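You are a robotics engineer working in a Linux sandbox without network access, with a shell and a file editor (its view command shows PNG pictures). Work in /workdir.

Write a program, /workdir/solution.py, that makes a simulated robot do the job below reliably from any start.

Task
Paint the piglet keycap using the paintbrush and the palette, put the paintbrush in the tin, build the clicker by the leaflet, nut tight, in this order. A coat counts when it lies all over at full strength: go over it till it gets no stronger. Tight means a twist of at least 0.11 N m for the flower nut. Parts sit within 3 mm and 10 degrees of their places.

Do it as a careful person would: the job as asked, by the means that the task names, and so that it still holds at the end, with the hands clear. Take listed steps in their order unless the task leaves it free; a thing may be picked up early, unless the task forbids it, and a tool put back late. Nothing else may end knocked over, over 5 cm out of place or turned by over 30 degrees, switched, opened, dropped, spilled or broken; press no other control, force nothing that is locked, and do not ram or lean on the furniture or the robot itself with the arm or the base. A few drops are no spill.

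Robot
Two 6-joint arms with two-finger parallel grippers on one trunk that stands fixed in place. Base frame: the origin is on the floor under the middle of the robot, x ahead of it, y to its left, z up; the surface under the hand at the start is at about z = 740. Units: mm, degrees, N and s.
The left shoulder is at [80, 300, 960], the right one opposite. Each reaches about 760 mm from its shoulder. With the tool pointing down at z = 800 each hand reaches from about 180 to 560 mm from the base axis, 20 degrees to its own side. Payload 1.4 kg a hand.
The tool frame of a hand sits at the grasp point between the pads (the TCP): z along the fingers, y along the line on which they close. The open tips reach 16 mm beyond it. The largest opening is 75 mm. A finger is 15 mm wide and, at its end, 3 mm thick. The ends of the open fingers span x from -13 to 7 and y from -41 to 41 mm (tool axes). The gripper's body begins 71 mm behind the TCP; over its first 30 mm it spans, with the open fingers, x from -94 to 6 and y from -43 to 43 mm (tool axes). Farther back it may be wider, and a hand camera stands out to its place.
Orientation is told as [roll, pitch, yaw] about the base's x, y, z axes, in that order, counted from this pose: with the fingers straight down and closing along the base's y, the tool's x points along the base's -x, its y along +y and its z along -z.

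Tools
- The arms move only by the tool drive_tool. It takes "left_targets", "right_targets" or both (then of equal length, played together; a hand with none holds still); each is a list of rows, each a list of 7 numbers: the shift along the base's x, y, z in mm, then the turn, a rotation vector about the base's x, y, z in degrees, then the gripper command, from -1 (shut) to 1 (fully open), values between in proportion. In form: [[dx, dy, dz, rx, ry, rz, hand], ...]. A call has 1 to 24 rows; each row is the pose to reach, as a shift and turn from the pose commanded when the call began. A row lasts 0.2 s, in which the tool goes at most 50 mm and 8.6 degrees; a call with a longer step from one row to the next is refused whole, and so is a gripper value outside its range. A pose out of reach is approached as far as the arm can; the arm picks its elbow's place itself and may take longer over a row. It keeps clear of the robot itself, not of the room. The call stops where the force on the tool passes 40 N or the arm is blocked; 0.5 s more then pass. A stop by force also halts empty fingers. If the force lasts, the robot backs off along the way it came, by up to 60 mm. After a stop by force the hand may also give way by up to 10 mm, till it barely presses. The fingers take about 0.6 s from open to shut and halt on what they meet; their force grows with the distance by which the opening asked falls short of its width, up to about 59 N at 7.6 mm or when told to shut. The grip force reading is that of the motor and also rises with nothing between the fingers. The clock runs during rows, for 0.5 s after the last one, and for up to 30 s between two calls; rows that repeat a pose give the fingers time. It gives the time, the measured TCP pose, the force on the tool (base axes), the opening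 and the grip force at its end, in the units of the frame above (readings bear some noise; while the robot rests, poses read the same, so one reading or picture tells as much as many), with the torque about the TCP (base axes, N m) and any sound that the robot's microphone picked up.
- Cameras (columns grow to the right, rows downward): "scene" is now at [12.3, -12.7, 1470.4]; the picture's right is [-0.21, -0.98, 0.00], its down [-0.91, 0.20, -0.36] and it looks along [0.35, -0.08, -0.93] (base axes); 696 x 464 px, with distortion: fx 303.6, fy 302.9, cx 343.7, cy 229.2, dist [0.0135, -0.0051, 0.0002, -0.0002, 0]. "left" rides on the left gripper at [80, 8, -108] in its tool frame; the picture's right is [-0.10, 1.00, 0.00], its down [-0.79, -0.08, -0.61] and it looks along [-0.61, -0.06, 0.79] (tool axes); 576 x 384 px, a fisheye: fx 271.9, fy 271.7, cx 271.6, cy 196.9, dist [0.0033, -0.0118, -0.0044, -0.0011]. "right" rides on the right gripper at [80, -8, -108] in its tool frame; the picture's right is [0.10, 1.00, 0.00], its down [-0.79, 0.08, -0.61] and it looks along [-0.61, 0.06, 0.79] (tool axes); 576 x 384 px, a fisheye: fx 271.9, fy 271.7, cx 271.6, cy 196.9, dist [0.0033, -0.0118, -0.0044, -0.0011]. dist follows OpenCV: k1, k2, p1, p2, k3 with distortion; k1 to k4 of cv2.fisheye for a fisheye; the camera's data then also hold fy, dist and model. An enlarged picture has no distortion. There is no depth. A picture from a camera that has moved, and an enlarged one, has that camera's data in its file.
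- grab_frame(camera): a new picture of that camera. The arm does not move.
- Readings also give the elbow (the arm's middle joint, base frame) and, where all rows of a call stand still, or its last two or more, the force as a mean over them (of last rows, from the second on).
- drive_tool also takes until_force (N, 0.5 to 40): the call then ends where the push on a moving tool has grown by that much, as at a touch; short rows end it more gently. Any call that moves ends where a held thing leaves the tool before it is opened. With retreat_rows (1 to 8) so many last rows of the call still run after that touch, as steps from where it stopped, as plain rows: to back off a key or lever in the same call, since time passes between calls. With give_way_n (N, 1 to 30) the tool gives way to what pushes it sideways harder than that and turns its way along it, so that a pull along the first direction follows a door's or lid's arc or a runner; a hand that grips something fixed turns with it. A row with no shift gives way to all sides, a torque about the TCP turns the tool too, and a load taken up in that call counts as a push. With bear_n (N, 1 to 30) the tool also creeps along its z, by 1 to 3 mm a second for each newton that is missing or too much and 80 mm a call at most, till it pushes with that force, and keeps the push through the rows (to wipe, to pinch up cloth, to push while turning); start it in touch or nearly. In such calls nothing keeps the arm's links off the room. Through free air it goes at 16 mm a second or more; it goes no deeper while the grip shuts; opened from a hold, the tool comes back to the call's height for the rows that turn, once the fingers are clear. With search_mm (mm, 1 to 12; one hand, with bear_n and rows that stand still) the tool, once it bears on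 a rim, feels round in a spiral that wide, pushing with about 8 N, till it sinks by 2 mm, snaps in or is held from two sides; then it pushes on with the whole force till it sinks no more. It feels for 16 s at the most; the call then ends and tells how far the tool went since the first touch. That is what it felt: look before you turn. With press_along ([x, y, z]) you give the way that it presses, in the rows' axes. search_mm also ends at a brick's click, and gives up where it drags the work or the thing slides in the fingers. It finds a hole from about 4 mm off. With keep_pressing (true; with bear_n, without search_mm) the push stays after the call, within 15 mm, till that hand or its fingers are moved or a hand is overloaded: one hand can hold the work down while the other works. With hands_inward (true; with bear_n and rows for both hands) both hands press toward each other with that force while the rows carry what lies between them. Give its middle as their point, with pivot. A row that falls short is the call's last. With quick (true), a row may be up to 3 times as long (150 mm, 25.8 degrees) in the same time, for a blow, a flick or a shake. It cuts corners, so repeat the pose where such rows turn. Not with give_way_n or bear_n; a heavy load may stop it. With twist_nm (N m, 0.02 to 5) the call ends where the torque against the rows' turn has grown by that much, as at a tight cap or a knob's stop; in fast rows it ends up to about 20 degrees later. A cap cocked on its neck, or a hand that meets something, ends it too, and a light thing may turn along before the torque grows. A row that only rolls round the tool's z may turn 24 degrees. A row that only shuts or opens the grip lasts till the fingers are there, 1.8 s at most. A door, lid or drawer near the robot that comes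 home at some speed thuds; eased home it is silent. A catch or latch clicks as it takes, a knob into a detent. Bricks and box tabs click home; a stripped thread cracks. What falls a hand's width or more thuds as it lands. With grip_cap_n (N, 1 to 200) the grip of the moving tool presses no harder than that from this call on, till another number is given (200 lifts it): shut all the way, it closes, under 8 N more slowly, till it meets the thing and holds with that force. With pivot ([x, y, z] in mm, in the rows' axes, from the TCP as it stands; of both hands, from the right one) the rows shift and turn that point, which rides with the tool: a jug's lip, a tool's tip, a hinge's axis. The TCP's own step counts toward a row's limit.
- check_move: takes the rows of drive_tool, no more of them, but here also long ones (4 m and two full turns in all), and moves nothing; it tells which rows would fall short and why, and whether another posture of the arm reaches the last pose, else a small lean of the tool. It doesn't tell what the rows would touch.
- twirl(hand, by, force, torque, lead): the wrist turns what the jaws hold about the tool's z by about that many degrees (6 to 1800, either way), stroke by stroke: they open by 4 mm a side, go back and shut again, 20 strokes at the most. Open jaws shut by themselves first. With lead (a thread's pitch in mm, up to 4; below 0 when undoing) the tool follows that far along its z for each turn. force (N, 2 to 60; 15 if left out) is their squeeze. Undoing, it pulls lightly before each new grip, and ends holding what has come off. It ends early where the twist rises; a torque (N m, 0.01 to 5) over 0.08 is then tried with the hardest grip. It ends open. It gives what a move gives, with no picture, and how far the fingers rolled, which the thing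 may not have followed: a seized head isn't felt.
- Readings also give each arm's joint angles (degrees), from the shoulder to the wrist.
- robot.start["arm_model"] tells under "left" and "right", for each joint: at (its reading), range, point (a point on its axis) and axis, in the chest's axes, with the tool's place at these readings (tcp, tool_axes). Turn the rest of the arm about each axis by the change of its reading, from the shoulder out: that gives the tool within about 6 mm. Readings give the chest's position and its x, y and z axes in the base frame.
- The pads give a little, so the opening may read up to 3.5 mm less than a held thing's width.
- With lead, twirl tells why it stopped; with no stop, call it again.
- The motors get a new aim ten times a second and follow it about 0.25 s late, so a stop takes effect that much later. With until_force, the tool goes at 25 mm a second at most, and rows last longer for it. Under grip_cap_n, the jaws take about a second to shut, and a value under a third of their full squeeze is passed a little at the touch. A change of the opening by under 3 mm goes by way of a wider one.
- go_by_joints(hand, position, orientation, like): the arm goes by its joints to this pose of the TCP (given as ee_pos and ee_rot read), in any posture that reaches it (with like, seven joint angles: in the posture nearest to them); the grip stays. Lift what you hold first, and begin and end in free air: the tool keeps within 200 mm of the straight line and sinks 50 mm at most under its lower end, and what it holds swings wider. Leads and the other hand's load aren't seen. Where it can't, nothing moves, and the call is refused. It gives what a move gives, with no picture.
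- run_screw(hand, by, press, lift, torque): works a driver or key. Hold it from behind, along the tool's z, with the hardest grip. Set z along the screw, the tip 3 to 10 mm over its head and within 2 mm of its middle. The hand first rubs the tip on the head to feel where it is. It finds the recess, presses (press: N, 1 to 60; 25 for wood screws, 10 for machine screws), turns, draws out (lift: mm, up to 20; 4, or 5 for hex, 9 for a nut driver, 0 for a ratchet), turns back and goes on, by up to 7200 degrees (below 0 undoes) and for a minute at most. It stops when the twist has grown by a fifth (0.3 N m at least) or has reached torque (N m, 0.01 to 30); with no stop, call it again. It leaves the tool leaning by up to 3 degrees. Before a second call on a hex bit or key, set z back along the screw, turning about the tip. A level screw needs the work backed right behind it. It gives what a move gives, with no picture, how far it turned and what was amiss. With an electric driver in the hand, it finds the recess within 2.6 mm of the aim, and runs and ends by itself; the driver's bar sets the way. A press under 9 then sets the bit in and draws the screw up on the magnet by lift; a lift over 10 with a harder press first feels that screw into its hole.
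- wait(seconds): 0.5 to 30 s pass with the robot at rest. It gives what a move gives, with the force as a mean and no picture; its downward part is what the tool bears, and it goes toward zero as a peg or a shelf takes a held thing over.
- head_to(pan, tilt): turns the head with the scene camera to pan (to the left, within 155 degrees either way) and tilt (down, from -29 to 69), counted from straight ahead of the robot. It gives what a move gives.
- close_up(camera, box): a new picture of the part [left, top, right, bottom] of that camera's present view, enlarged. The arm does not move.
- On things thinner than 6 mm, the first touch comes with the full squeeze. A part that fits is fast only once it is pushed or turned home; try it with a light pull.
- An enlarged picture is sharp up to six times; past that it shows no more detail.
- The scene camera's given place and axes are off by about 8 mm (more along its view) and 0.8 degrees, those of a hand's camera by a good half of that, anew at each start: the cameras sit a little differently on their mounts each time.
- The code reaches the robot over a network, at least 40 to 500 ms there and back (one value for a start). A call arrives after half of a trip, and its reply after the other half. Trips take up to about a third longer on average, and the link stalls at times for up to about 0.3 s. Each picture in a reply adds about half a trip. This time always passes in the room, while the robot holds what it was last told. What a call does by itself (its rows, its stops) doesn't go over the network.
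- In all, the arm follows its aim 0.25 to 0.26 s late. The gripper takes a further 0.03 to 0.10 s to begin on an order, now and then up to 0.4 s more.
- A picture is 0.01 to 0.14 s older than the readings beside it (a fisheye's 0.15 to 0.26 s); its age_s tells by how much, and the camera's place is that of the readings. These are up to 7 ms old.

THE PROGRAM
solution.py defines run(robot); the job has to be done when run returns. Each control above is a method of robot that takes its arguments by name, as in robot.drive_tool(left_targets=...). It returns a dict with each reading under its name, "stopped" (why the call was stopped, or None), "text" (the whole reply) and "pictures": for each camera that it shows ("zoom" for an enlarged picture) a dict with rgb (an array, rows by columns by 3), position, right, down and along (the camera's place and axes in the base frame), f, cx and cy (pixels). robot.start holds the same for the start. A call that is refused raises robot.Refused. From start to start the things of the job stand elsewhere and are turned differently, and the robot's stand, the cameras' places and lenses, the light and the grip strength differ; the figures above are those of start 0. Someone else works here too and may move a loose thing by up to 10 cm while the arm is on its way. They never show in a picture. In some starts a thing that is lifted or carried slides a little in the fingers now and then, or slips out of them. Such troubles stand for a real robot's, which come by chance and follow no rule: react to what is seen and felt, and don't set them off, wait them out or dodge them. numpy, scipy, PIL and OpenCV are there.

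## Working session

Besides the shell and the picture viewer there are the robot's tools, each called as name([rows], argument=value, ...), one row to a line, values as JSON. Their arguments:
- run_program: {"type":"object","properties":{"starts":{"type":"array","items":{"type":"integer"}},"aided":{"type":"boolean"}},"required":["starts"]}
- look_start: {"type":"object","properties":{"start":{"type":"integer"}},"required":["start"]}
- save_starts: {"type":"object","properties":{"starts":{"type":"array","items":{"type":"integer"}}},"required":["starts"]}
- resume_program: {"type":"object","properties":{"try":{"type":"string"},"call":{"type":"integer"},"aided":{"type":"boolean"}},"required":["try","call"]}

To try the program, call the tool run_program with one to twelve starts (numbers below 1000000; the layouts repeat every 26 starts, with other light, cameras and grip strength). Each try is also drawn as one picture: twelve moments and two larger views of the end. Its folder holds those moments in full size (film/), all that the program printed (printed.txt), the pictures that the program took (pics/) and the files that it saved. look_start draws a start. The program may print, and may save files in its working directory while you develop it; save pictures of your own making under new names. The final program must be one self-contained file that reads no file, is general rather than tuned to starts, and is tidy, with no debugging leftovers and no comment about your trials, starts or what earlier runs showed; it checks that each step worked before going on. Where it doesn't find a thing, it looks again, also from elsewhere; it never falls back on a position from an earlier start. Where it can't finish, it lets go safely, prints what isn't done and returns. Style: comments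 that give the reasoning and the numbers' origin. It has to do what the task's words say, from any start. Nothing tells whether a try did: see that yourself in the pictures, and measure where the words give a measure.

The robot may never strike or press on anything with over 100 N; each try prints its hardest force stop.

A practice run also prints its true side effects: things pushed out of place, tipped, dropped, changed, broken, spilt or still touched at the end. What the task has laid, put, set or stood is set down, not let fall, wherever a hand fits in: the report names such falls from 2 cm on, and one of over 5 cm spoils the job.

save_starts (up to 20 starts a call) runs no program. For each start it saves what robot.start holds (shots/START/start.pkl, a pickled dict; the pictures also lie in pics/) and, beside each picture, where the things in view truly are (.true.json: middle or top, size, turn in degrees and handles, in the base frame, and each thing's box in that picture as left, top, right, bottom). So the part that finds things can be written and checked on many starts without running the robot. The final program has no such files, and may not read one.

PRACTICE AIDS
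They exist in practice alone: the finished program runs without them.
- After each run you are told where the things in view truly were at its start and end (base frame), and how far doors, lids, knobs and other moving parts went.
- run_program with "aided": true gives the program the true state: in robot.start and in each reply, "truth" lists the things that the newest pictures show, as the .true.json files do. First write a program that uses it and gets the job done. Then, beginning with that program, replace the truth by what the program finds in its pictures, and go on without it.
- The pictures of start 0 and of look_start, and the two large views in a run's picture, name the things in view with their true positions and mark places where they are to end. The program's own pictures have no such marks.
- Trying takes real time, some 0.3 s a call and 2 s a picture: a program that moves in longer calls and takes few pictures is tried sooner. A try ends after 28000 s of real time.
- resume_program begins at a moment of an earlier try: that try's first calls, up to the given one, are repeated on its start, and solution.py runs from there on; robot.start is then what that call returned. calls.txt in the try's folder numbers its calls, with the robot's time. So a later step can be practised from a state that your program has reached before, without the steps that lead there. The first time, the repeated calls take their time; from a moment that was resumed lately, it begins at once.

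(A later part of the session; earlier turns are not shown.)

```bash
cd /workdir; wc -l src/*; cat src/p4*
```

```text
     8 src/header.txt
   145 src/p1_geometry.py
   325 src/p2_shapes.py
   256 src/p3_vision.py
   270 src/p4_senses.py
   259 src/p5_motion.py
   434 src/p6_handling.py
   256 src/p7_painting.py
   334 src/p8_building.py
    77 src/p9_job.py
  2364 total

# ---------------------------------------------------------------------------------------------
# Where everything is. The motors' readings and the cameras' mounts are off by some degrees and
# millimetres, so these errors are estimated together with the things' places from every look.
# ---------------------------------------------------------------------------------------------

class Estimate:
    """An iterated Kalman filter over named groups of numbers."""

    def __init__(self):
        self.slots, self.mean, self.covariance = {}, np.zeros(0), np.zeros((0, 0))

    def __getitem__(self, key):
        return self.mean[self.slots[key]]

    def start(self, key, value, spread):
        if key not in self.slots:
            self.slots[key] = len(self.mean) + np.arange(len(spread))
            self.mean = np.pad(self.mean, (0, len(spread)))
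            self.covariance = np.pad(self.covariance, (0, len(spread)))
        self.loosen(key, spread, keep=0.0)
        self.mean[self.slots[key]] = value

    def loosen(self, key, spread, keep=1.0):
        slots = self.slots[key]
        self.mean[slots] *= keep
        self.covariance[slots] *= keep
        self.covariance[:, slots] *= keep
        self.covariance[slots, slots] += np.square(spread)

    def slope(self, function, keys):
        value = function()
        slope = np.zeros((len(value), len(self.mean)))
        for slot in np.concatenate([self.slots[key] for key in keys]):
            self.mean[slot] += 0.01
            slope[:, slot] = (function() - value) / 0.01
            self.mean[slot] -= 0.01
        return value, slope

    def doubt(self, function, keys):
        """The function's value and its covariance."""
        value, slope = self.slope(function, keys)
        return value, slope @ self.covariance @ slope.T

    def update(self, miss, keys, noise):
        """Take in a measurement; miss() tells by how much the estimate disagrees with it."""
        before = self.mean.copy()
        for _ in range(3):
            value, slope = self.slope(miss, keys)
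            spread = slope @ self.covariance
            gain = np.linalg.solve(spread @ slope.T + noise, spread).T
            self.mean = before - gain @ (value + slope @ (before - self.mean))
        self.covariance = self.covariance - gain @ spread
        self.covariance = (self.covariance + self.covariance.T) / 2


SAG = np.array([0.12, 0.2, 0.2, 0.25, 0.2, 0.25])   # the joints' error that changes with posture
SAG_RANGE = 35.0                                    # degrees of travel over which it does so
TABLE_MIDDLE, TABLE_HALF = np.array([450.0, 0.0]), (340, 620)       # all that the arms can reach


class Senses:
    """The robot's readings and pictures, and what follows from them."""

    def __init__(self, robot):
        self.robot, self.reading = robot, robot.start
        self.kinds = dict(KINDS)
        self.lifts = {}         # the things that lie about, with their height over the table
        self.loads = {}         # hand: the thing in it and its pose in that hand's camera
        self.lenses = {eye: View(picture) for eye, picture in robot.start["pictures"].items()}
        self.mounts = {side: inv(self.read(side)) @ self.lenses[side].given for side in SIDE}
        self.scene_given = self.lenses["scene"].given
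        self.last_posture = {}
        self.state = Estimate()
        self.state.start("scene", 0, (8, 8, 18, 0.8, 0.8, 0.8))
        for side in SIDE:
            self.state.start((side, "offsets"), 0, np.full(6, 2.0))
            self.state.start((side, "sag"), 0, SAG)
            self.state.start((side, "mount"), 0, (3, 3, 8, 0.4, 0.4, 0.4))
            self.last_posture[side] = inverse(side, self.read(side))

    def call(self, control, **arguments):
        self.reading = getattr(self.robot, control)(**arguments)
        return self.reading

    def read(self, side):
        """The tool's pose by the motors."""
        roll, pitch, yaw = self.reading[side + "_ee_rot"]
        return at(*self.reading[side + "_ee_pos"]) @ rz(yaw) @ ry(pitch) @ rx(roll) @ DOWN

    def width(self, side):
        return self.reading[side + "_grip_width"]

    def joint_error(self, side):
        return self.state[side, "offsets"] + self.state[side, "sag"]

    def joints(self, side, read=None):
        return inverse(side, self.read(side) if read is None else read) + self.joint_error(side)

    def tool(self, side, read=None):
        """The tool's true pose."""
        return forward(side, self.joints(side, read))

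    def mount(self, side):
        return self.mounts[side] @ to_pose(self.state[side, "mount"])

    def camera(self, eye, view=None):
        """The camera's true pose, now or when it took `view`."""
        if eye == "scene":
            return self.scene_given @ to_pose(self.state["scene"])
        read = None if view is None else view.given @ inv(self.mounts[eye])
        return self.tool(eye, read) @ self.mount(eye)

    def errors(self, eye):
        return ["scene"] if eye == "scene" else [(eye, "offsets"), (eye, "sag"), (eye, "mount")]

    def place(self, name):
        return up(self.lifts[name]) @ on_table(*self.state[name])

    def note_place(self, name, pose, lift=0.0, spread=(40, 40, 20)):
        """Start a thing's estimate anew, as a rule so loosely that the next look decides."""
        self.lifts[name] = lift
        self.state.start(name, (pose[0, 3], pose[1, 3], yaw_of(pose)), spread)

    def hold(self, side):
        """The held thing's pose in the tool's frame."""
        return self.mount(side) @ self.loads[side][1]

    def picture(self, eye, points=None, margin=8.0):
        """A picture enlarged on points in the camera's frame, or a whole one."""
        lens, saturation = self.lenses[eye], 1.0 if eye == "scene" else HAND_SATURATION
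        if points is not None:
            pixels = lens.project(points)
            low, high = pixels.min(0), pixels.max(0)
            aspect = np.array([1.5 if eye == "scene" else 1.0, 1.0])
            side = ((high - low + 2 * margin * lens.f / norm(points).min()) / aspect).max()
            size = aspect * max(side, lens.size[0] / 6 / aspect[0])     # sharp up to six times
            if size[1] < 0.7 * lens.size[1]:
                low = np.clip((low + high - size) / 2, 0, lens.size - size)
                reply = self.robot.close_up(camera=eye, box=[*map(float, np.r_[low, low + size])])
                return View(reply["pictures"]["zoom"], saturation, lens.table)
        return View(self.robot.grab_frame(camera=eye)["pictures"][eye], saturation, lens.table)

    def screens(self, eye, with_load=True):
        """The gripper and its load, which hide things from the hand's camera."""
        if eye == "scene":
            return []
        screens = [apply(inv(self.mount(eye)), solid)
                   for solid in [GRIPPER_BODY, *finger_solids(self.width(eye))]]
        if with_load and eye in self.loads:
            name, pose = self.loads[eye]
            screens.append(apply(pose, self.kinds[name].shape.points()))
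        return screens

    def find_fingers(self, side):
        """Fix the hand's camera to its open fingers; whether they showed well enough."""
        shape, tips = fingers_shape(self.width(side)), (FINGER_FRONT, 0, FINGER[0][0])
        guess = inv(self.mount(side))
        view = self.picture(side, apply(guess, shape.points()), 10)
        fit = max((Fit(view, shape, guess @ at(x, y, 0), (8, 8, 8, 0.3, 0.3, 0.3), 5)
                   for x in (-6, 0, 6) for y in (-5, 0, 5)), key=lambda fit: fit.share)
        self.log("fingers", side, fit.share, gap(inv(guess), inv(fit.pose)), fit=fit)  #D
        if fit.share < 0.55:
            return False
        self.state.update(lambda: apply(inv(self.mount(side)), tips) - apply(fit.pose, tips),
                          [(side, "mount")], np.diag([0.15, 0.3, 0.5]) ** 2)
        return True

    def allow_for_travel(self, eye):
        """What earlier looks told of the joints' sag fades as the arm moves away."""
        if eye != "scene":
            posture = inverse(eye, self.read(eye))
            keep = 0.98 * np.exp(-0.5 * (norm(posture - self.last_posture[eye]) / SAG_RANGE) ** 2)
            self.state.loosen((eye, "sag"), SAG * np.sqrt(1 - keep ** 2), keep)
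            self.last_posture[eye] = posture

    def expect(self, eye, name):
        """A thing's pose in the camera's frame, and how far off that may be."""
        guess = inv(self.camera(eye)) @ self.place(name)
        _, covariance = self.state.doubt(lambda: gap(self.camera(eye) @ guess, self.place(name)),
                                         self.errors(eye) + [name])
        return guess, np.sqrt(np.diag(covariance))

    def take_in(self, eye, name, fit):
        """Add a sighting to the estimate, unless the thing does not lie flat on the table."""
        keys, guess = self.errors(eye) + [name], inv(self.camera(eye, fit.view)) @ self.place(name)
        pose = self.kinds[name].nearest_alike(fit.pose, guess)
        noise = fit.covariance + np.diag([0.1, 0.1, 0.25, 0.15, 0.15, 0.1]) ** 2
        if name == "brush":
            noise[3, 3] += 100          # a round rod does not show its roll

        def miss():
            return gap(self.camera(eye, fit.view) @ pose, self.place(name))

        def surprise():
            value, covariance = self.state.doubt(miss, keys)
            return value @ np.linalg.solve(covariance + noise, value)

        self.log("see", eye, name, f"share {fit.share:.2f} seen {fit.seen:.2f} chi {surprise():.0f}", miss(), np.sqrt(np.diag(noise)), fit=fit, sight=(eye, name, pose, noise))  #D
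        if surprise() > 25:         # beyond chance for six numbers: the thing has been moved
            self.note_place(name, self.camera(eye, fit.view) @ pose, self.lifts[name])
            if surprise() > 60:
                return False
        self.state.update(miss, keys, noise)
        return True

    def look_at(self, eye, name):
        """Look at a thing where it is thought to be; whether it is there."""
        kind = self.kinds[name]
        self.allow_for_travel(eye)
        self.state.loosen(name, (0.4, 0.4, 0.3))
        guess, spread = self.expect(eye, name)
        reach = np.clip(2.5 * spread[:3].max(), 3, 6)
        view = self.picture(eye, apply(guess, kind.corners()), 6 + 2 * min(spread[:3].max(), 12))
        guess = inv(self.camera(eye, view)) @ self.place(name)
        fit = Fit(view, kind.shape, guess, 3 * spread + (2, 2, 1, 0.5, 0.5, 3), reach,
                  self.screens(eye))
        if name == "brush" and (end := ferrule_ends(view, fit.pose)[0]) is not None:
            slide = apply(inv(fit.pose), end)[0] - FERRULE[0, 0]
            fit = Fit(view, kind.shape, fit.pose @ at(slide, 0, 0), (1, 3, 3, 0.5, 1, 3), 1,
                      self.screens(eye))
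            self.log("slide", slide, *ferrule_ends.debug)  #D
        if fit.share >= kind.share and fit.count >= 30:
            if name not in CAPS or read_face(view, fit.pose)[:2] == (name, 0):
                return self.take_in(eye, name, fit)
        self.log("not there", eye, name, fit.share, fit.count, spread, fit=fit)  #D
        return False

    def look_for(self, eye, names, middle=TABLE_MIDDLE, half=TABLE_HALF, wide=None):
        """Search a part of the table for a thing, or for several caps; those not found."""
        missing, kind = list(names), self.kinds[names[0]]
        wide = wide or self.picture(eye)
        self.allow_for_travel(eye)
        for lift in kind.lifts:
            for place in search(wide, self.camera(eye, wide), kind, middle, half,
                                4 + 3 * len(names), lift):
                if any(self.covers(other, place) for other in self.lifts if other not in missing
                       and self.kinds[other].is_long and missing != ["brush"]):
                    continue
                guess = inv(self.camera(eye)) @ place
                _, covariance = self.state.doubt(lambda: gap(self.camera(eye) @ guess, place),
                                                 self.errors(eye))
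                spread = 2 * np.sqrt(np.diag(covariance)) + (15, 15, 2, 0.5, 0.5, 15)
                view = self.picture(eye, apply(guess, kind.corners()), 25)
                ways = kind.others
                if ways is EITHER_WAY and names[0] in self.lifts:
                    # A part of it looks much the same either way round, and a push does not
                    # turn it end for end.
                    heading = self.place(names[0])[:2, 0]
                    ways = [way for way in ways if (place @ way)[:2, 0] @ heading > 0]
                name, fit = identify(view, names[0], self.kinds, [guess @ way for way in ways],
                                     spread, self.screens(eye))
                self.log("candidate", eye, names[0], name, place[:2, 3], f"{fit.share:.2f} {fit.count}", fit.match if name in CAPS else identify.shares, fit=fit)  #D
                if name in missing and fit.share >= kind.share and fit.count >= 30:
                    if self.lifts.get(name) != lift:
                        self.note_place(name, self.camera(eye, view) @ fit.pose, lift)
                    if self.take_in(eye, name, fit):
                        missing.remove(name)
                if not missing:
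                    return []
        return missing

    def covers(self, name, pose):
        """Whether a place lies within a thing's footprint, or behind the leaflet's foot."""
        x, y, _ = apply(inv(self.place(name)), pose[:3, 3])
        if name == "leaflet":
            return x > 0 and abs(y) < 230
        length, width, _ = self.kinds[name].size
        return abs(x) < length / 2 and abs(y) < width / 2
```

```bash
cd /workdir; cat src/p8*
```

```text
# ---------------------------------------------------------------------------------------------
# Building the clicker. The left hand, on whose side the parts lie, puts them on.
# ---------------------------------------------------------------------------------------------

BUILDER = "left"
NUT_GRASP = Grasp(25.5, 9, 6.5)     # high on the nut, so that the fingertips never rub on the cover
# The other hand takes the base at its far end and leans away from the stud.
STEADYING = [Grasp(48, 12, 6, -85, yaw, lean * way) for yaw, way in ((0, -1), (180, 1))
             for lean in (0, 15, 30)]
NUT_RESTS = 33.0        # where the nut drops to on the stud before its thread takes
# The nut goes down by 5.7 mm in six turns. Over the last 200 degrees its twist grows to 0.2 N m,
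# and then it stops dead. The task asks for 0.11; the joints' friction may feign as much.
NUT_TRAVEL, TIGHT = 5.7, 0.25
# Where a part is aimed, try after try. A miss is mostly mended by a fresh look; if not, its
# distance from the camera is most likely misjudged, and that is along the base.
AIMS = np.array([(0, 0, 0), (0, 0, 0), (-1, 0, 0), (1, 0, 0), (0, 1, 0), (0, -1, 0), (-2, 0, 0),
                 (2, 0, 0)])


def clicker_kind(parts):
    return Kind(base_shape(parts), (215, 48, 48), [(211, 44, 0, ["yellow", "wood", "green"])],
                range(0, 180, 4), EITHER_WAY, share=0.45)


def over_nut(nut, yaw):
    """The tool's pose that grips the nut, however that is turned."""
    return at(*nut[:3, 3]) @ rz(yaw) @ NUT_GRASP.pose()


class Builder(Painter):

    def __init__(self, robot):
        super().__init__(robot)
        self.parts = []         # what is on the base
        self.nut_start = None   # the nut's height before it was first turned
        self.nut_turns = 0.0

    def count_as_built(self, parts):
        self.parts = parts
        self.kinds["base"] = clicker_kind(parts) if parts else KINDS["base"]

    def seat_scores(self, name, base):
        """The grasps with which a part can be put on the base."""
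        # The fingers must shut across the base, and their sloping backs clear the next cap.
        # The more the hand leans, the worse its camera judges distances along the base, and
        # beyond 30 degrees it comes down on the switches.
        keys = [(BUILDER, grasp) for grasp in GRASPS[name] if name == "nut" or grasp.lean >= -30
                and (name == "cover" or grasp.yaw % 180 == 0 and grasp.lean <= 0)]
        scores = {key: score - (key[1].lean / 14) ** 2 for key, score
                  in self.grasp_scores(name, base @ SEATS[name], keys, ("base",)).items()}
        if name != "nut":
            return scores
        # The nut may go on turned any way.
        return {(BUILDER, other): score for (_, grasp), score
                in sorted(scores.items(), key=lambda item: item[1])
                for other in GRASPS[name] if other.lean == grasp.lean}

    def nut_plan(self, base):
        """How the nut is best turned: a score, the hand, the tool's yaws at the start and end of
        a stroke, and the grasp by which the other hand steadies the base."""
        stud, best = at(*apply(base, SEATS["nut"][:3, 3])), (-np.inf, None, 0, 0, None)
        holds = self.grasp_scores("base", base, itertools.product(SIDE, STEADYING))
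        for (helper, grasp), score in sorted(holds.items(), key=lambda item: -item[1]):
            if score + 4 < best[0]:
                break
            side = other_side(helper)
            room = self.room(side, NUT_GRASP.opening, ("base", "nut"), alone=True)
            room.other_arm = whole_arm(helper, inverse(helper, base @ grasp.pose()), grasp.width)
            yaws = inverse(side, stud @ DOWN)[0] + np.arange(100, -101, -10)
            free = [room.ease(stud @ rz(yaw) @ NUT_GRASP.pose()) > 6 for yaw in yaws]
            run = max(([yaw for yaw, _ in run] for is_free, run in itertools.groupby(
                zip(yaws, free), key=lambda pair: pair[1]) if is_free), key=len, default=[0])
            sweep = min(run[0] - run[-1], 160)      # as much as one call can turn
            middle = (run[0] + run[-1]) / 2
            if sweep >= 40:
                best = max(best, (min(score + 4, (sweep - 60) / 5), side, middle + sweep / 2,
                                  middle - sweep / 2, grasp), key=lambda plan: plan[0])
        return best

    def site_score(self, base, least=-np.inf):
        """How well the rest of the clicker can be built at `base`, if better than `least`."""
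        score = np.inf
        for name in ("hen", "piglet", "cover", "nut"):
            if score > least:
                score = min(score, self.nut_plan(base)[0] if name == "nut" else
                            max(self.seat_scores(name, base).values(), default=-np.inf))
        return score

    def site_base(self):
        """Move the base if the hands have too little room or reach to build on it where it is."""
        if "base" in self.lifts:
            here, stay = self.ways_to_take("base"), self.site_score(self.place("base")) + 4
        else:
            here, stay = {(side, self.grasps[side]): 0 for side in self.loads}, -np.inf
        if self.parts:      # the cover hides the housings
            here = {key: score for key, score in here.items() if key[1].tip < BASE_TOP}
        best, top = (stay, None, None), max(here.values(), default=0)
        spots = self.free_spots("base", (360, 70), range(0, 360, 15), 20)
        for spot in itertools.islice(spots, 900):
            if best[0] >= 8:
                break
            score = self.site_score(spot, best[0])
            if score > best[0]:
                there = self.grasp_scores("base", spot)
                carry = best_shared(here, there)[0] - top
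                score = min(score, max(carry, 3))      # a relay is worse than any fair site
                if score > best[0] and there:
                    best = score, spot, there
        self.log("site", stay, best[0], None if best[1] is None else to_six(best[1]))  #D
        _, spot, there = best
        if spot is not None:
            self.put_down(self.fetch("base", {key: score for key, score in there.items()
                                              if not self.parts or key[1].tip < BASE_TOP}), spot)

    def seat(self, name, height):
        """A part's place on the base, raised to `height` above the base's underside."""
        return self.place("base") @ up(height - SEATS[name][2, 3]) @ SEATS[name]

    def bring(self, name, height, offset=up(0)):
        """Hold a part at `height` and `offset` from its seat, after looking past it at the base.

        Gives the tool's pose as a function of the part's height.
        """
        def tool(height, aside=0):
            return self.carrying(BUILDER, self.seat(name, height) @ at(0, aside, 0) @ offset)

        self.locate("base")
        if self.site_score(self.place("base")) == -np.inf:
            for side in list(self.loads):
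                self.put_aside(side)
            self.site_base()
        self.fetch(name, self.seat_scores(name, self.place("base")))
        if name == "nut":
            seat = self.seat(name, height)
            offset = inv(seat) @ self.easiest(
                BUILDER, [(abs(inverse(BUILDER, self.carrying(BUILDER, seat @ rz(yaw)))[5]) / 20,
                           seat @ rz(yaw)) for yaw in range(0, 360, 15)], ("base",))
        # The cover hides the base from straight above.
        room = self.room(BUILDER, None, ("base",), (name, self.hold(BUILDER)), alone=True)
        asides = [aside for aside in (45, -45) if name == "cover"
                  and room.ease(tool(height + 14, aside)) > 0]
        # The nut hides the stud's top from less than 30 mm above it.
        near = height + (28 if name == "nut" else 7)
        for aside in asides or (0,):
            self.approach(BUILDER, tool(near + 7, aside))
            self.confirm(BUILDER, "base")
        self.move(BUILDER, tool(near))
        self.look_in_hand(BUILDER)
        if name != "cover":
            self.confirm(BUILDER, "base")
        if name == "nut":
            self.aim_at_stud()
        self.settle(BUILDER, tool(height), 0.6)
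        self.log("hover", name, gap(self.seat(name, 0), self.load_pose(BUILDER)), truth=(name, "base"))  #D
        return tool

    def tries(self, name, height, step):
        """Bring a part over its seat, and after each miss lift it and bring it anew."""
        drift = np.zeros(3)     # the soft arm comes down beside its aim, much alike each time
        for spot in step * AIMS:
            yield self.bring(name, height, at(*(spot - drift)))
            drift[:2] += 0.6 * (gap(self.seat(name, 0), self.load_pose(BUILDER))[:2] - spot[:2])
            self.rise(BUILDER, 50, 5.0)

    def part_height(self):
        """How high the part in the hand is above the base's underside."""
        self.look_in_hand(BUILDER)
        self.log("height", gap(self.seat(self.loads[BUILDER][0], 0), self.load_pose(BUILDER)), truth=(self.loads[BUILDER][0], "base"))  #D
        return self.load_pose(BUILDER)[2, 3] - TABLE_Z

    def find_part(self, side, name, guess):
        """The pose of a part that should be near `guess` on the base, or None."""
        kind, guess = self.kinds[name], inv(self.camera(side)) @ guess
        view = self.picture(side, apply(guess, kind.corners()), 12)
        turns = kind.others if name == "nut" else [rz(0)]
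        fit = max((Fit(view, kind.shape, guess @ turned, (4, 4, 4, 1, 1, 20), 4,
                       self.screens(side, False)) for turned in turns), key=lambda fit: fit.share)
        self.log("part", side, name, f"{fit.share:.2f} {fit.count}", gap(guess, fit.pose), fit=fit, truth=(name, "base"))  #D
        return self.camera(side, view) @ fit.pose if fit.share >= 0.45 else None

    def leave(self, name, height):
        """Let go of a part, and see that it stays on its seat at `height`."""
        self.count_as_built(self.parts + [name])
        self.release(BUILDER)
        for _ in range(3):
            pose = self.find_part(BUILDER, name, self.seat(name, height))
            if pose is not None and norm(gap(self.seat(name, height), pose)[:3]) < 5:
                return
            self.rise(BUILDER, 20)
            self.look_at(BUILDER, "base")
        self.count_as_built(self.parts[:-1])
        raise Trouble(f"the {name} has not stayed on its seat")

    def fit_part(self, name):
        if name in self.parts:      # the last try came to grief only after it had let go
            return
        if name == "cover":
            self.fit_cover()
        elif name == "nut":
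            self.start_nut()
        else:
            self.fit_cap(name)

    def fit_cover(self):
        # Its hole takes the stud from about 1.5 mm off.
        for tool in self.tries("cover", STEM_TOP + 3, 1.6):
            self.move(BUILDER, tool(BASE_TOP - 2), 2.5, until_force=30)
            height = self.part_height()
            if BASE_TOP + 4 < height < HOUSING_TOP - 1:     # the soft arm has stopped short
                self.move(BUILDER, tool(BASE_TOP - 4), 2.5, until_force=30)
                height = self.part_height()
            if height <= BASE_TOP + 4:
                self.leave("cover", BASE_TOP)
                return
            self.log("cover has caught")  #D
        raise Trouble("the cover catches on the stud or the switches")

    def aim_at_stud(self):
        """Shift the base's place to where its stud is seen; its outline may be 2 mm out."""
        guess = inv(self.camera(BUILDER)) @ self.place("base")
        view = self.picture(BUILDER, apply(guess, STUD.points()), 10)
        guess = inv(self.camera(BUILDER, view)) @ self.place("base")
        fit = max((Fit(view, STUD, guess @ at(x, y, 0), (2, 2, 0.01, 0.01, 0.01, 0.01), 1.5,
                       self.screens(BUILDER)) for x in (-1.5, 1.5) for y in (-1.5, 1.5)),
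                  key=lambda fit: fit.count)
        self.log("stud", f"{fit.share:.2f} {fit.count}", gap(guess, fit.pose)[:2], fit=fit)  #D
        if fit.share >= 0.6 and fit.count >= 15:
            self.note_place("base", self.camera(BUILDER, view) @ fit.pose, 0.0, (3, 3, 2))

    def start_nut(self):
        """The nut's bore takes the stud from 0.8 mm off at most, and the aim is not much better.
        So it is set down lightly at the aim and then round about it, till it sinks."""
        tool = self.bring("nut", STUD_TOP + 4)
        sent, down = tool(STUD_TOP + 4), np.linspace(STUD_TOP + 4, NUT_RESTS - 1.5, 9)
        drift = np.zeros(3)     # how far the soft arm comes down beside its aim
        for spot in [np.zeros(3)] + [apply(rz(angle), (1.1, 0, 0)) for angle in range(0, 360, 72)]:
            high, aside = sent[2, 3] - tool(0)[2, 3], at(*(spot - drift))
            tools = [aside @ tool(height) for height in np.r_[np.arange(high, down[0], -3), down,
                                                              down[-1]]]
            self.trace(BUILDER, [sent] + tools)
            self.log("peck", aside[:2, 3], self.load_pose(BUILDER)[:3, 3] - self.seat("nut", 0)[:3, 3])  #D
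            sunk = NUT_RESTS + 2.5      # halfway between there and the stud's top
            if self.load_pose(BUILDER)[2, 3] < TABLE_Z + sunk and self.part_height() < sunk:
                self.leave("nut", NUT_RESTS)
                return
            drift[:2] += 0.5 * (self.load_pose(BUILDER) - self.seat("nut", 0))[:2, 3] - spot[:2] / 2
            sent = aside @ tool(STUD_TOP + 14)
            self.trace(BUILDER, [tools[-1], aside @ tool(STUD_TOP + 5), sent])
        raise Trouble("the nut has missed the stud")

    def tighten_nut(self):
        """Turn the nut down stroke by stroke while the other hand holds the base."""
        self.locate("base")
        if self.nut_plan(self.place("base"))[1] is None:
            self.site_base()
        _, side, first, last, grasp = self.nut_plan(self.place("base"))
        if side is None:
            raise Trouble("the hands have no room to turn the nut")
        self.log("nut plan", side, first, last, tuple(grasp))  #D
        self.park(side)
        self.grip(other_side(side), "base", grasp)
        self.open_to(side, NUT_GRASP.opening)
        self.travel(side, over_nut(self.seat("nut", NUT_RESTS + 28), first))
        self.confirm(side, "base")
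        nut, stops = self.seat("nut", NUT_RESTS - NUT_TRAVEL / 2), 0
        for stroke in range(int(10 * 360 / (first - last))):
            nut = self.find_part(side, "nut", nut)
            if nut is None:
                raise Trouble("the nut is not on its stud")
            if stroke == 0:
                self.settle(side, up(14) @ over_nut(nut, first))
            self.nut_start = self.nut_start or nut[2, 3]
            left = NUT_TRAVEL - self.nut_start + nut[2, 3]
            # A stop takes effect 0.25 s late, and against the dead stop the twist grows by
            # 0.17 N m a degree. So the last turn or two go slowly.
            pace = 8 if left > 1.6 and self.nut_turns < 5 else 2
            stopped, turned = self.turn_nut(side, nut, first, last, pace)
            self.nut_turns += turned / 360
            stops = stops + 1 if stopped else 0
            self.log("stroke", stroke, left, stopped, turned)  #D
            if stops > 1 and turned < 20:       # it goes no farther from a fresh grip either
                if left > 2.5 and self.nut_turns < 4.5:
                    raise Trouble("the nut has jammed on its way down")
                self.rise(side, 45)
                self.open_to(other_side(side), grasp.opening)
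                self.rise(other_side(side), 60)
                return
            back = np.linspace(first - turned, first, int(turned / 8) + 2)
            self.trace(side, [over_nut(nut, yaw) for yaw in np.r_[back, first]])
        raise Trouble("the nut does not come tight")

    def turn_nut(self, side, nut, first, last, pace):
        """One stroke at `pace` degrees a row; whether the twist stopped it, and how far it went."""
        for _ in range(3):      # the joints may jump past their aim as they come unstuck
            self.move(side, over_nut(nut, first), 4.0)
            if norm(self.shift_to(side, over_nut(nut, first))[:3]) < 6:
                break
        else:
            raise Trouble("a finger has caught on the nut")
        self.open_to(side, SHUT)
        # Sent 3 mm low, the hand bears on the nut just enough for the thread to take.
        tools = [up(-3 * (yaw < first)) @ over_nut(nut, yaw)
                 for yaw in np.linspace(first, last, int((first - last) / pace) + 1)]
        for row in range(0, len(tools) - 1, 24):
            stopped = self.trace(side, tools[row:row + 25], twist_nm=TIGHT)
            if abs(self.width(side) - NUT_GRASP.width) > 4:
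                raise Trouble("the fingers have slipped off the nut")
            if stopped:
                break
        turned = gap(tools[0], self.tool(side))[5]
        self.open_to(side, NUT_GRASP.opening)
        return bool(stopped), np.clip(turned, 0, first - last)

    def fit_cap(self, name):
        """Press a cap on to its stem till it clicks; the switch gives way by 3 mm under it."""
        hover = STEM_TOP + 5
        # The socket takes the stem from 2 mm off.
        for count, tool in enumerate(self.tries(name, hover, 2.7)):
            low = CAP_SEAT - (24 if count else 16)      # the arm gives way by about 2 mm a newton
            down = [tool(height) for height in np.r_[np.linspace(hover, low, 16), low, low]]
            back = [tool(height) for height in np.linspace(low, CAP_SEAT, 6)]
            stopped = self.trace(BUILDER, down, until_force=30)     # the click itself may stop it
            self.log("height", gap(self.seat(name, 0), self.load_pose(BUILDER)))  #D
            self.log("pressed", name, "snap" in self.reading["text"], 0)  #D
            if "snap" in self.reading["text"]:
                del self.loads[BUILDER]
                self.count_as_built(self.parts + [name])
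                if not stopped:         # a stop has taken the push off already
                    self.trace(BUILDER, back)
                self.release(BUILDER)
                return
        raise Trouble(f"the {name} does not click on")
```

```bash
cd /workdir; cat src/p3*; cat src/p9*
```

```text
# ---------------------------------------------------------------------------------------------
# Pictures: search by colour, then fit the outline to a fraction of a pixel
# ---------------------------------------------------------------------------------------------

TABLE_RGB = np.array([85.0, 122.0, 160.0], np.float32)

# Hues as (ln red/green, ln blue/green), counted from the table's, in the scene camera. The hand
# cameras show all hues a third stronger.
HUES = {"table": (0, 0), "white": (0.21, -0.17), "pink": (0.55, -0.03), "rose": (0.9, -0.01),
        "red": (1.4, -0.08), "green": (-0.07, -0.27), "yellow": (0.4, -1.0), "wood": (0.5, -0.52)}
HAND_SATURATION = 1.33


class View:
    """One picture, balanced so that the table has the same colour in every light.

    `usual` is the table's colour in that camera's first picture, for pictures without table.
    """

    def __init__(self, data, saturation=1.0, usual=None):
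        self.f, self.fy = data["f"], data.get("fy", data["f"])
        self.middle = np.array([data["cx"], data["cy"]]) - 0.5      # pixel centres are at .5
        self.model, self.dist = data.get("model"), data.get("dist")
        left, _, right = np.linalg.svd(np.array([data["right"], data["down"], data["along"]]).T)
        self.given = at(*data["position"])
        self.given[:3, :3] = left @ right
        rgb = np.asarray(data["rgb"], np.float32)
        few = rgb[::4, ::4].reshape(-1, 3)
        # The table is the bluest large area in any picture of the work.
        blueness = np.log((few[:, 2] + 15) / (few[:, 0] + 15)) - (few[:, 1] > 1.05 * few[:, 2])
        table = few[np.abs(blueness - np.percentile(blueness, 95, method="nearest")) < 0.08]
        self.table = np.maximum(np.median(table, axis=0), 20)
        if usual is not None:
            change = np.log(self.table / usual)
            if np.ptp(change) > 0.2 or abs(change.mean()) > 0.45:
                self.table = usual
        self.rgb = rgb * (TABLE_RGB / self.table)
        self.saturation = saturation
        self.size = np.array(rgb.shape[1::-1])

    def project(self, points):
        """Pixels of points given in the camera's frame."""
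        flat, k = points[..., :2], self.dist
        if self.model == "fisheye":
            off = norm(flat) + 1e-9
            angle = np.arctan2(off, points[..., 2])
            held = np.minimum(angle, 1.5) ** 2
            flat = flat * (angle * np.polyval([*k[::-1], 1], held) / off)[..., None]
        else:
            flat = flat / np.maximum(points[..., 2:], 1.0)
            if self.model:
                held = np.minimum(norm(flat) ** 2, 2.5)[..., None]
                flat = flat * (1 + held * (k[0] + held * k[1]))
        return flat * (self.f, self.fy) + self.middle

    def shows(self, pixels, margin=3):
        return ((pixels > margin) & (pixels < self.size - 1 - margin)).all(-1)

    def sample(self, pixels):
        return cv2.remap(self.rgb, pixels.astype(np.float32), None, cv2.INTER_LINEAR)

    def plan(self, pose, half, step):
        """The xy plane of `pose` (camera's frame) seen square on: rows along x, columns y."""
        x, y = np.meshgrid(*(np.arange(-h, h + 1e-6, step) for h in half), indexing="ij")
        points = np.stack([x, y, 0 * x], -1)
        return self.sample(self.project(apply(pose, points))), points

    def colours(self, rgb):
        """Each pixel's nearest hue; what is too dark to tell (the robot, holes) has no name."""
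        log = (np.log(rgb + 4) - np.log(TABLE_RGB + 4)) / self.saturation
        red, blue = log[..., 0] - log[..., 1], log[..., 2] - log[..., 1]
        nearest = np.argmin([np.hypot(red - r, blue - b) for r, b in HUES.values()], 0)
        names = np.array(list(HUES))[nearest]
        return np.where(rgb.max(-1) < np.where(names == "white", 75, 45), "", names)


def search(view, camera, kind, middle, half, count, lift=0.0):
    """Places on the table, best first, that have the thing's colours with table all round.

    The table round it tells a thing from its drawing on the leaflet. Hidden pixels count
    neither way.
    """
    step, band = (3.0, 15.0) if kind.size[0] * kind.size[1] > 9000 else (2.0, 10.0)
    height = lift + min(0.7 * kind.size[2], 16)
    rgb, points = view.plan(inv(camera) @ at(*middle, TABLE_Z + height), half, step)
    names = view.colours(rgb)
    table = (names == "table").astype(np.float32)
    maps = [np.isin(names, colours) - table for *_, colours in kind.patches]
    reach = int((norm(kind.size[:2]) / 2 + band) / step) + 1
    grid = np.stack(np.meshgrid(*[np.arange(-reach, reach + 1) * step] * 2, indexing="ij"), -1)
    best, best_yaw = np.full(names.shape, -1.0), np.zeros(names.shape)
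    for yaw in kind.yaws:
        local, score = grid @ rz(yaw)[:2, :2], 0
        for (length, width, x, _), colour_map in zip(kind.patches, maps):
            outside = (np.abs(local - (x, 0)) - (length / 2, width / 2)).max(-1)
            inner, outer = outside < 0, (outside > step) & (outside < band + step)
            if not kind.size[2]:
                outer &= local[..., 0] < x + length / 2     # the leaflet goes on behind its foot
            weights = (0.6 * inner / inner.sum() - 0.4 * outer / outer.sum()) / len(maps)
            score += cv2.filter2D(colour_map, -1, weights.astype(np.float32),
                                  borderType=cv2.BORDER_CONSTANT)
        best_yaw[score > best] = yaw
        best = np.maximum(best, score)
    for _ in range(count):
        peak = np.unravel_index(best.argmax(), best.shape)
        if best[peak] < 0.35:
            return
        yield up(lift) @ on_table(*(middle + points[peak][:2]), best_yaw[peak])
        best[norm(points - points[peak]) < max(25, 0.4 * kind.size.max())] = -1


class Fit:
    """A thing's pose in the camera's frame, found by laying its outline on the picture's edges.

    `spread` is how far the true pose may lie from the guess (six numbers, the thing's axes).
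    `screens` are convex solids in the camera's frame that may hide a part of the thing.
    `share` is the part of the visible outline that was found, `seen` the part that is visible.
    """

    def __init__(self, view, shape, guess, spread, reach=4.0, screens=()):
        self.view, self.shape, self.pose = view, shape, guess
        self.share, self.seen, self.count = 0.0, 0.0, 0
        self.covariance = np.diag(np.square(spread))
        scale = view.f / norm(apply(guess, shape.sections[:, 0])).min()         # pixels a mm
        last = max(2.5, 0.6 * scale)
        reaches = [max(last, reach * scale)]
        while reaches[-1] > last:
            reaches.append(max(last, 0.62 * reaches[-1]))
        prior = np.diag(1 / np.square(spread))
        for round_, pixels in enumerate(reaches + [last]):
            if round_ % 3 == 0 or round_ == len(reaches):
                hidden = self.hidden_layers(screens, scale)
            points, normals, edges, visible = self.find_edges(pixels, hidden)
            if len(points) < 8:
                return
            for _ in range(3):
                miss, slope = self.misses(points, normals, edges)
                typical = max(0.4, 1.5 * np.median(np.abs(miss)), (pixels - last) / 4)
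                # Neighbouring pieces err alike, so all of them count as some 30 measurements.
                weight = min(1, 30 / len(points)) / (typical ** 2 + miss ** 2)
                information = slope.T @ (slope * weight[:, None]) + prior
                pull = slope.T @ (weight * miss) + prior @ gap(guess, self.pose)
                self.pose = self.pose @ to_pose(-np.linalg.solve(information, pull))
        self.count = int((np.abs(miss) < 0.35 * last).sum())
        self.share, self.seen = self.count / visible, visible / len(shape.layers)
        self.covariance = np.linalg.inv(information)
        self.debug = points, edges, miss  #D

    def hidden_layers(self, screens, scale):
        """For each pixel, the highest layer that covers it."""
        layers = np.zeros(self.view.size[::-1], np.uint8)
        solids = [(apply(self.pose, points), layer) for points, layer in self.shape.solids if layer]
        solids += [(points, 99) for points in screens]
        for points, layer in sorted(solids, key=lambda solid: solid[1]):
            hull = cv2.convexHull(np.clip(self.view.project(points), -9000, 9000).astype(np.int32))
            cv2.fillConvexPoly(layers, hull, layer)
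            cv2.polylines(layers, [hull], True, layer, int(4 + scale * (3 if layer == 99 else 1)))
        return layers

    def find_edges(self, reach, hidden):
        """For each visible piece, the strongest step of its contrast across the outline."""
        view, shape = self.view, self.shape
        sight = shape.sections.mean(1) - inv(self.pose)[:3, 3]
        outward = np.cross(sight, shape.directions)
        outermost = np.einsum("nkc,nc->nk", shape.sections, outward).argmax(1)
        points = shape.sections[np.arange(len(sight)), outermost]
        pixels = view.project(apply(self.pose, points))
        along = unit(view.project(apply(self.pose, points + 0.05 * shape.directions)) - pixels)
        column, row = np.clip(pixels, 0, view.size - 1).astype(int).T
        visible = view.shows(pixels) & (hidden[row, column] <= shape.layers)
        if visible.sum() < 8:
            return (), (), (), 0
        points, pixels, along = points[visible], pixels[visible], along[visible]
        normals = np.c_[-along[:, 1], along[:, 0]]
        step = max(0.5, reach / 24)
        offsets = np.arange(-int(reach / step) - 6, int(reach / step) + 7) * step
        across = pixels[:, None] + offsets[:, None] * normals[:, None]
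        rgb = sum(view.sample(across + k * 2 * step * along[:, None]) for k in (-1, 0, 1)) / 3
        profile = np.einsum("nkc,nmc->nkm", rgb, shape.contrasts[visible]).min(2)
        drop = -gaussian_filter1d(profile, 2.0, axis=1, order=1, mode="nearest")
        drop[~view.shows(across, 2)] = 0
        peak = (drop * np.exp(-0.5 * (offsets / reach) ** 2))[:, 6:-6].argmax(1) + 6
        before, top, after = (drop[np.arange(len(peak)), peak + k] for k in (-1, 0, 1))
        found = (top > 1.0) & (top >= before) & (top >= after)
        offset = offsets[peak] + step * (before - after) / np.minimum(
            2 * (before - 2 * top + after), -1e-6)
        edges = pixels + offset[:, None] * normals
        return points[found], normals[found], edges[found], visible.sum()

    def misses(self, points, normals, edges):
        """Pixels by which each piece misses its edge, and how that changes with the pose."""
        def miss_of(moved):
            return ((self.view.project(apply(self.pose, moved)) - edges) * normals).sum(1)

        miss = miss_of(points)
        slope = np.stack([miss_of(points + 0.01 * axis) - miss for axis in np.eye(3)], 1) / 0.01
        return miss, np.c_[slope, np.radians(np.cross(points, slope))]


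def read_face(view, pose):
    """The animal on the cap at `pose` (camera's frame), the face's turn and how well it matches."""
    def details(picture):
        fine, coarse = (cv2.GaussianBlur(picture, (0, 0), blur) for blur in (3, 16))
        return (fine - coarse).ravel()

    rgb, points = view.plan(pose @ up(CAP_HEIGHT + 0.6), (12, 12), 0.25)
    # A mark is darker than what lies round it, and no wider than 9 mm; a shadow is wider.
    ground = cv2.morphologyEx(cv2.GaussianBlur(rgb[..., 1], (0, 0), 2), cv2.MORPH_CLOSE,
                              cv2.getStructuringElement(cv2.MORPH_ELLIPSE, (37, 37)))
    ink, matches = details(np.maximum(1 - rgb[..., 1] / (ground + 1), 0)), []
    for animal, angle in itertools.product(CAPS, (0, 90, 180, 270)):
        drawing = np.zeros(ground.shape, np.float32)
        for x, y, a, b, slant, _, strength in face_marks(animal):
            local = apply(inv(rz(angle) @ at(x, y, 0) @ rz(slant)), points)
            drawing[norm(local[..., :2] / (a, b)) < 1] = strength
        matches.append((np.nan_to_num(np.corrcoef(ink, details(drawing))[0, 1]), animal, angle))
    match, animal, angle = max(matches)
    return animal, angle, match


def ferrule_ends(view, pose):
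    """Where the grey ferrule of the brush near `pose` meets the red handle and the wet tuft.

    Each is a point in the camera's frame, or None if it does not show. The brush's outline
    alone tells too little of its place lengthwise.
    """
    line = pose @ at(*FERRULE[0]) @ ry(2.5)
    rgb, points = view.plan(line, (44, 2), 0.2)
    rise = gaussian_filter1d(np.median(rgb @ HANDLE, 1), 4, order=1, mode="nearest")
    x = points[:, 0, 0]
    handle = (-rise * (np.abs(x) < 22)).argmax()
    tuft = (rise * (np.abs(x - x[handle] - 33) < 7)).argmax()
    ferrule_ends.debug = x[handle], x[tuft], rise[handle], rise[tuft]  #D
    # These edges rise by 6 to 14 a sample; a dry tuft's rises by 2 at most.
    return [apply(line, (x[end], 0, 0)) if abs(rise[end]) > 3.5 else None for end in (handle, tuft)]


def identify(view, name, kinds, guesses, spread, screens):
    """Fit a place that `search` found in each way that the thing may lie; the name and best fit.

    Caps are told apart by their faces, so the name may be that of another cap.
    """
    reach = 8 if kinds[name].is_long else 5
    if name in CAPS:
        body = max((Fit(view, BLANK_CAP, guesses[0] @ rz(angle), spread, reach, screens)
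                    for angle in (0, -20, 20)), key=lambda fit: fit.share)
        animal, angle, match = read_face(view, body.pose)
        fit = Fit(view, kinds[animal].shape, body.pose @ rz(angle), spread, 1.5, screens)
        fit.match = match  #D
        if match < 0.6:
            fit.share = 0.0
        return animal, fit
    fits = [Fit(view, kinds[name].shape, guess, spread, reach, screens) for guess in guesses]
    identify.shares = [round(fit.share, 2) for fit in fits]  #D
    return name, max(fits, key=lambda fit: fit.share)


# ---------------------------------------------------------------------------------------------
# The job
# ---------------------------------------------------------------------------------------------

TRIES = 8


class Job(Builder):

    def steps(self):
        yield "look over the table", self.survey
        for side in SIDE:
            yield f"calibrate the {side} arm", functools.partial(self.calibrate, side)
        for count in ("first", "second", "third", "fourth"):
            yield f"paint the piglet's {count} wall", self.paint_wall
        yield "put the brush in the tin", self.put_brush_away
        yield "lay the piglet down", self.empty_hands
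        yield "make room to build", self.site_base
        yield "put the cover on", functools.partial(self.fit_part, "cover")
        yield "put the nut on", functools.partial(self.fit_part, "nut")
        yield "tighten the nut", self.tighten_nut
        for animal in CAPS:
            yield f"click the {animal} on", functools.partial(self.fit_part, animal)
        yield "take the hands away", self.withdraw

    def empty_hands(self):
        for side in list(self.loads):
            self.put_aside(side)

    def withdraw(self):
        self.empty_hands()
        for side in SIDE:
            self.park(side)

    def recover(self):
        """Let go of whatever is not being carried, and lift both hands into free air."""
        for side in SIDE:
            if side not in self.loads and self.openings[side] == SHUT:
                self.open_to(side, max(self.width(side) + 18, 43))
            for _ in range(3):      # a hand that was pressing rises less than it is told to
                missing = TABLE_Z + 80 - self.tool(side)[2, 3]
                if missing > 10:
                    # From under the slab's edge it has to come out as it rises.
                    above = inverse(side, up(missing) @ self.read(side))
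                    hand = hand_balls(side, self.width(side))
                    outward = np.clip(self.body_margin - body_clearance(side, above, hand), 0, 30)
                    self.shift(side, np.r_[outward, 0, missing, 0, 0, 0], 8.0)

    def attempt(self, task, step):
        """Do a step, and after trouble take it up again from what is then seen and held."""
        for count in range(TRIES):
            try:
                if count:
                    self.recover()
                self.log("STEP", task)  #D
                step()
                return True
            except Exception as trouble:    # a refused call or a fit that breaks down as well
                print(f"{task}: {trouble}")
                self.log("TROUBLE", task, trouble if isinstance(trouble, Trouble) else "CRASH " + traceback.format_exc())  #D
        return False


def run(robot):
    job = Job(robot)
    steps = list(job.steps())
    while steps and job.attempt(*steps[0]):
        del steps[0]
        job.done(steps)  #D
    if steps:
        job.attempt("let go", job.recover)
        job.attempt("take the hands away", job.withdraw)
        print("Not done:", "; ".join(task for task, _ in steps))
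    else:
        print("Done.")
```

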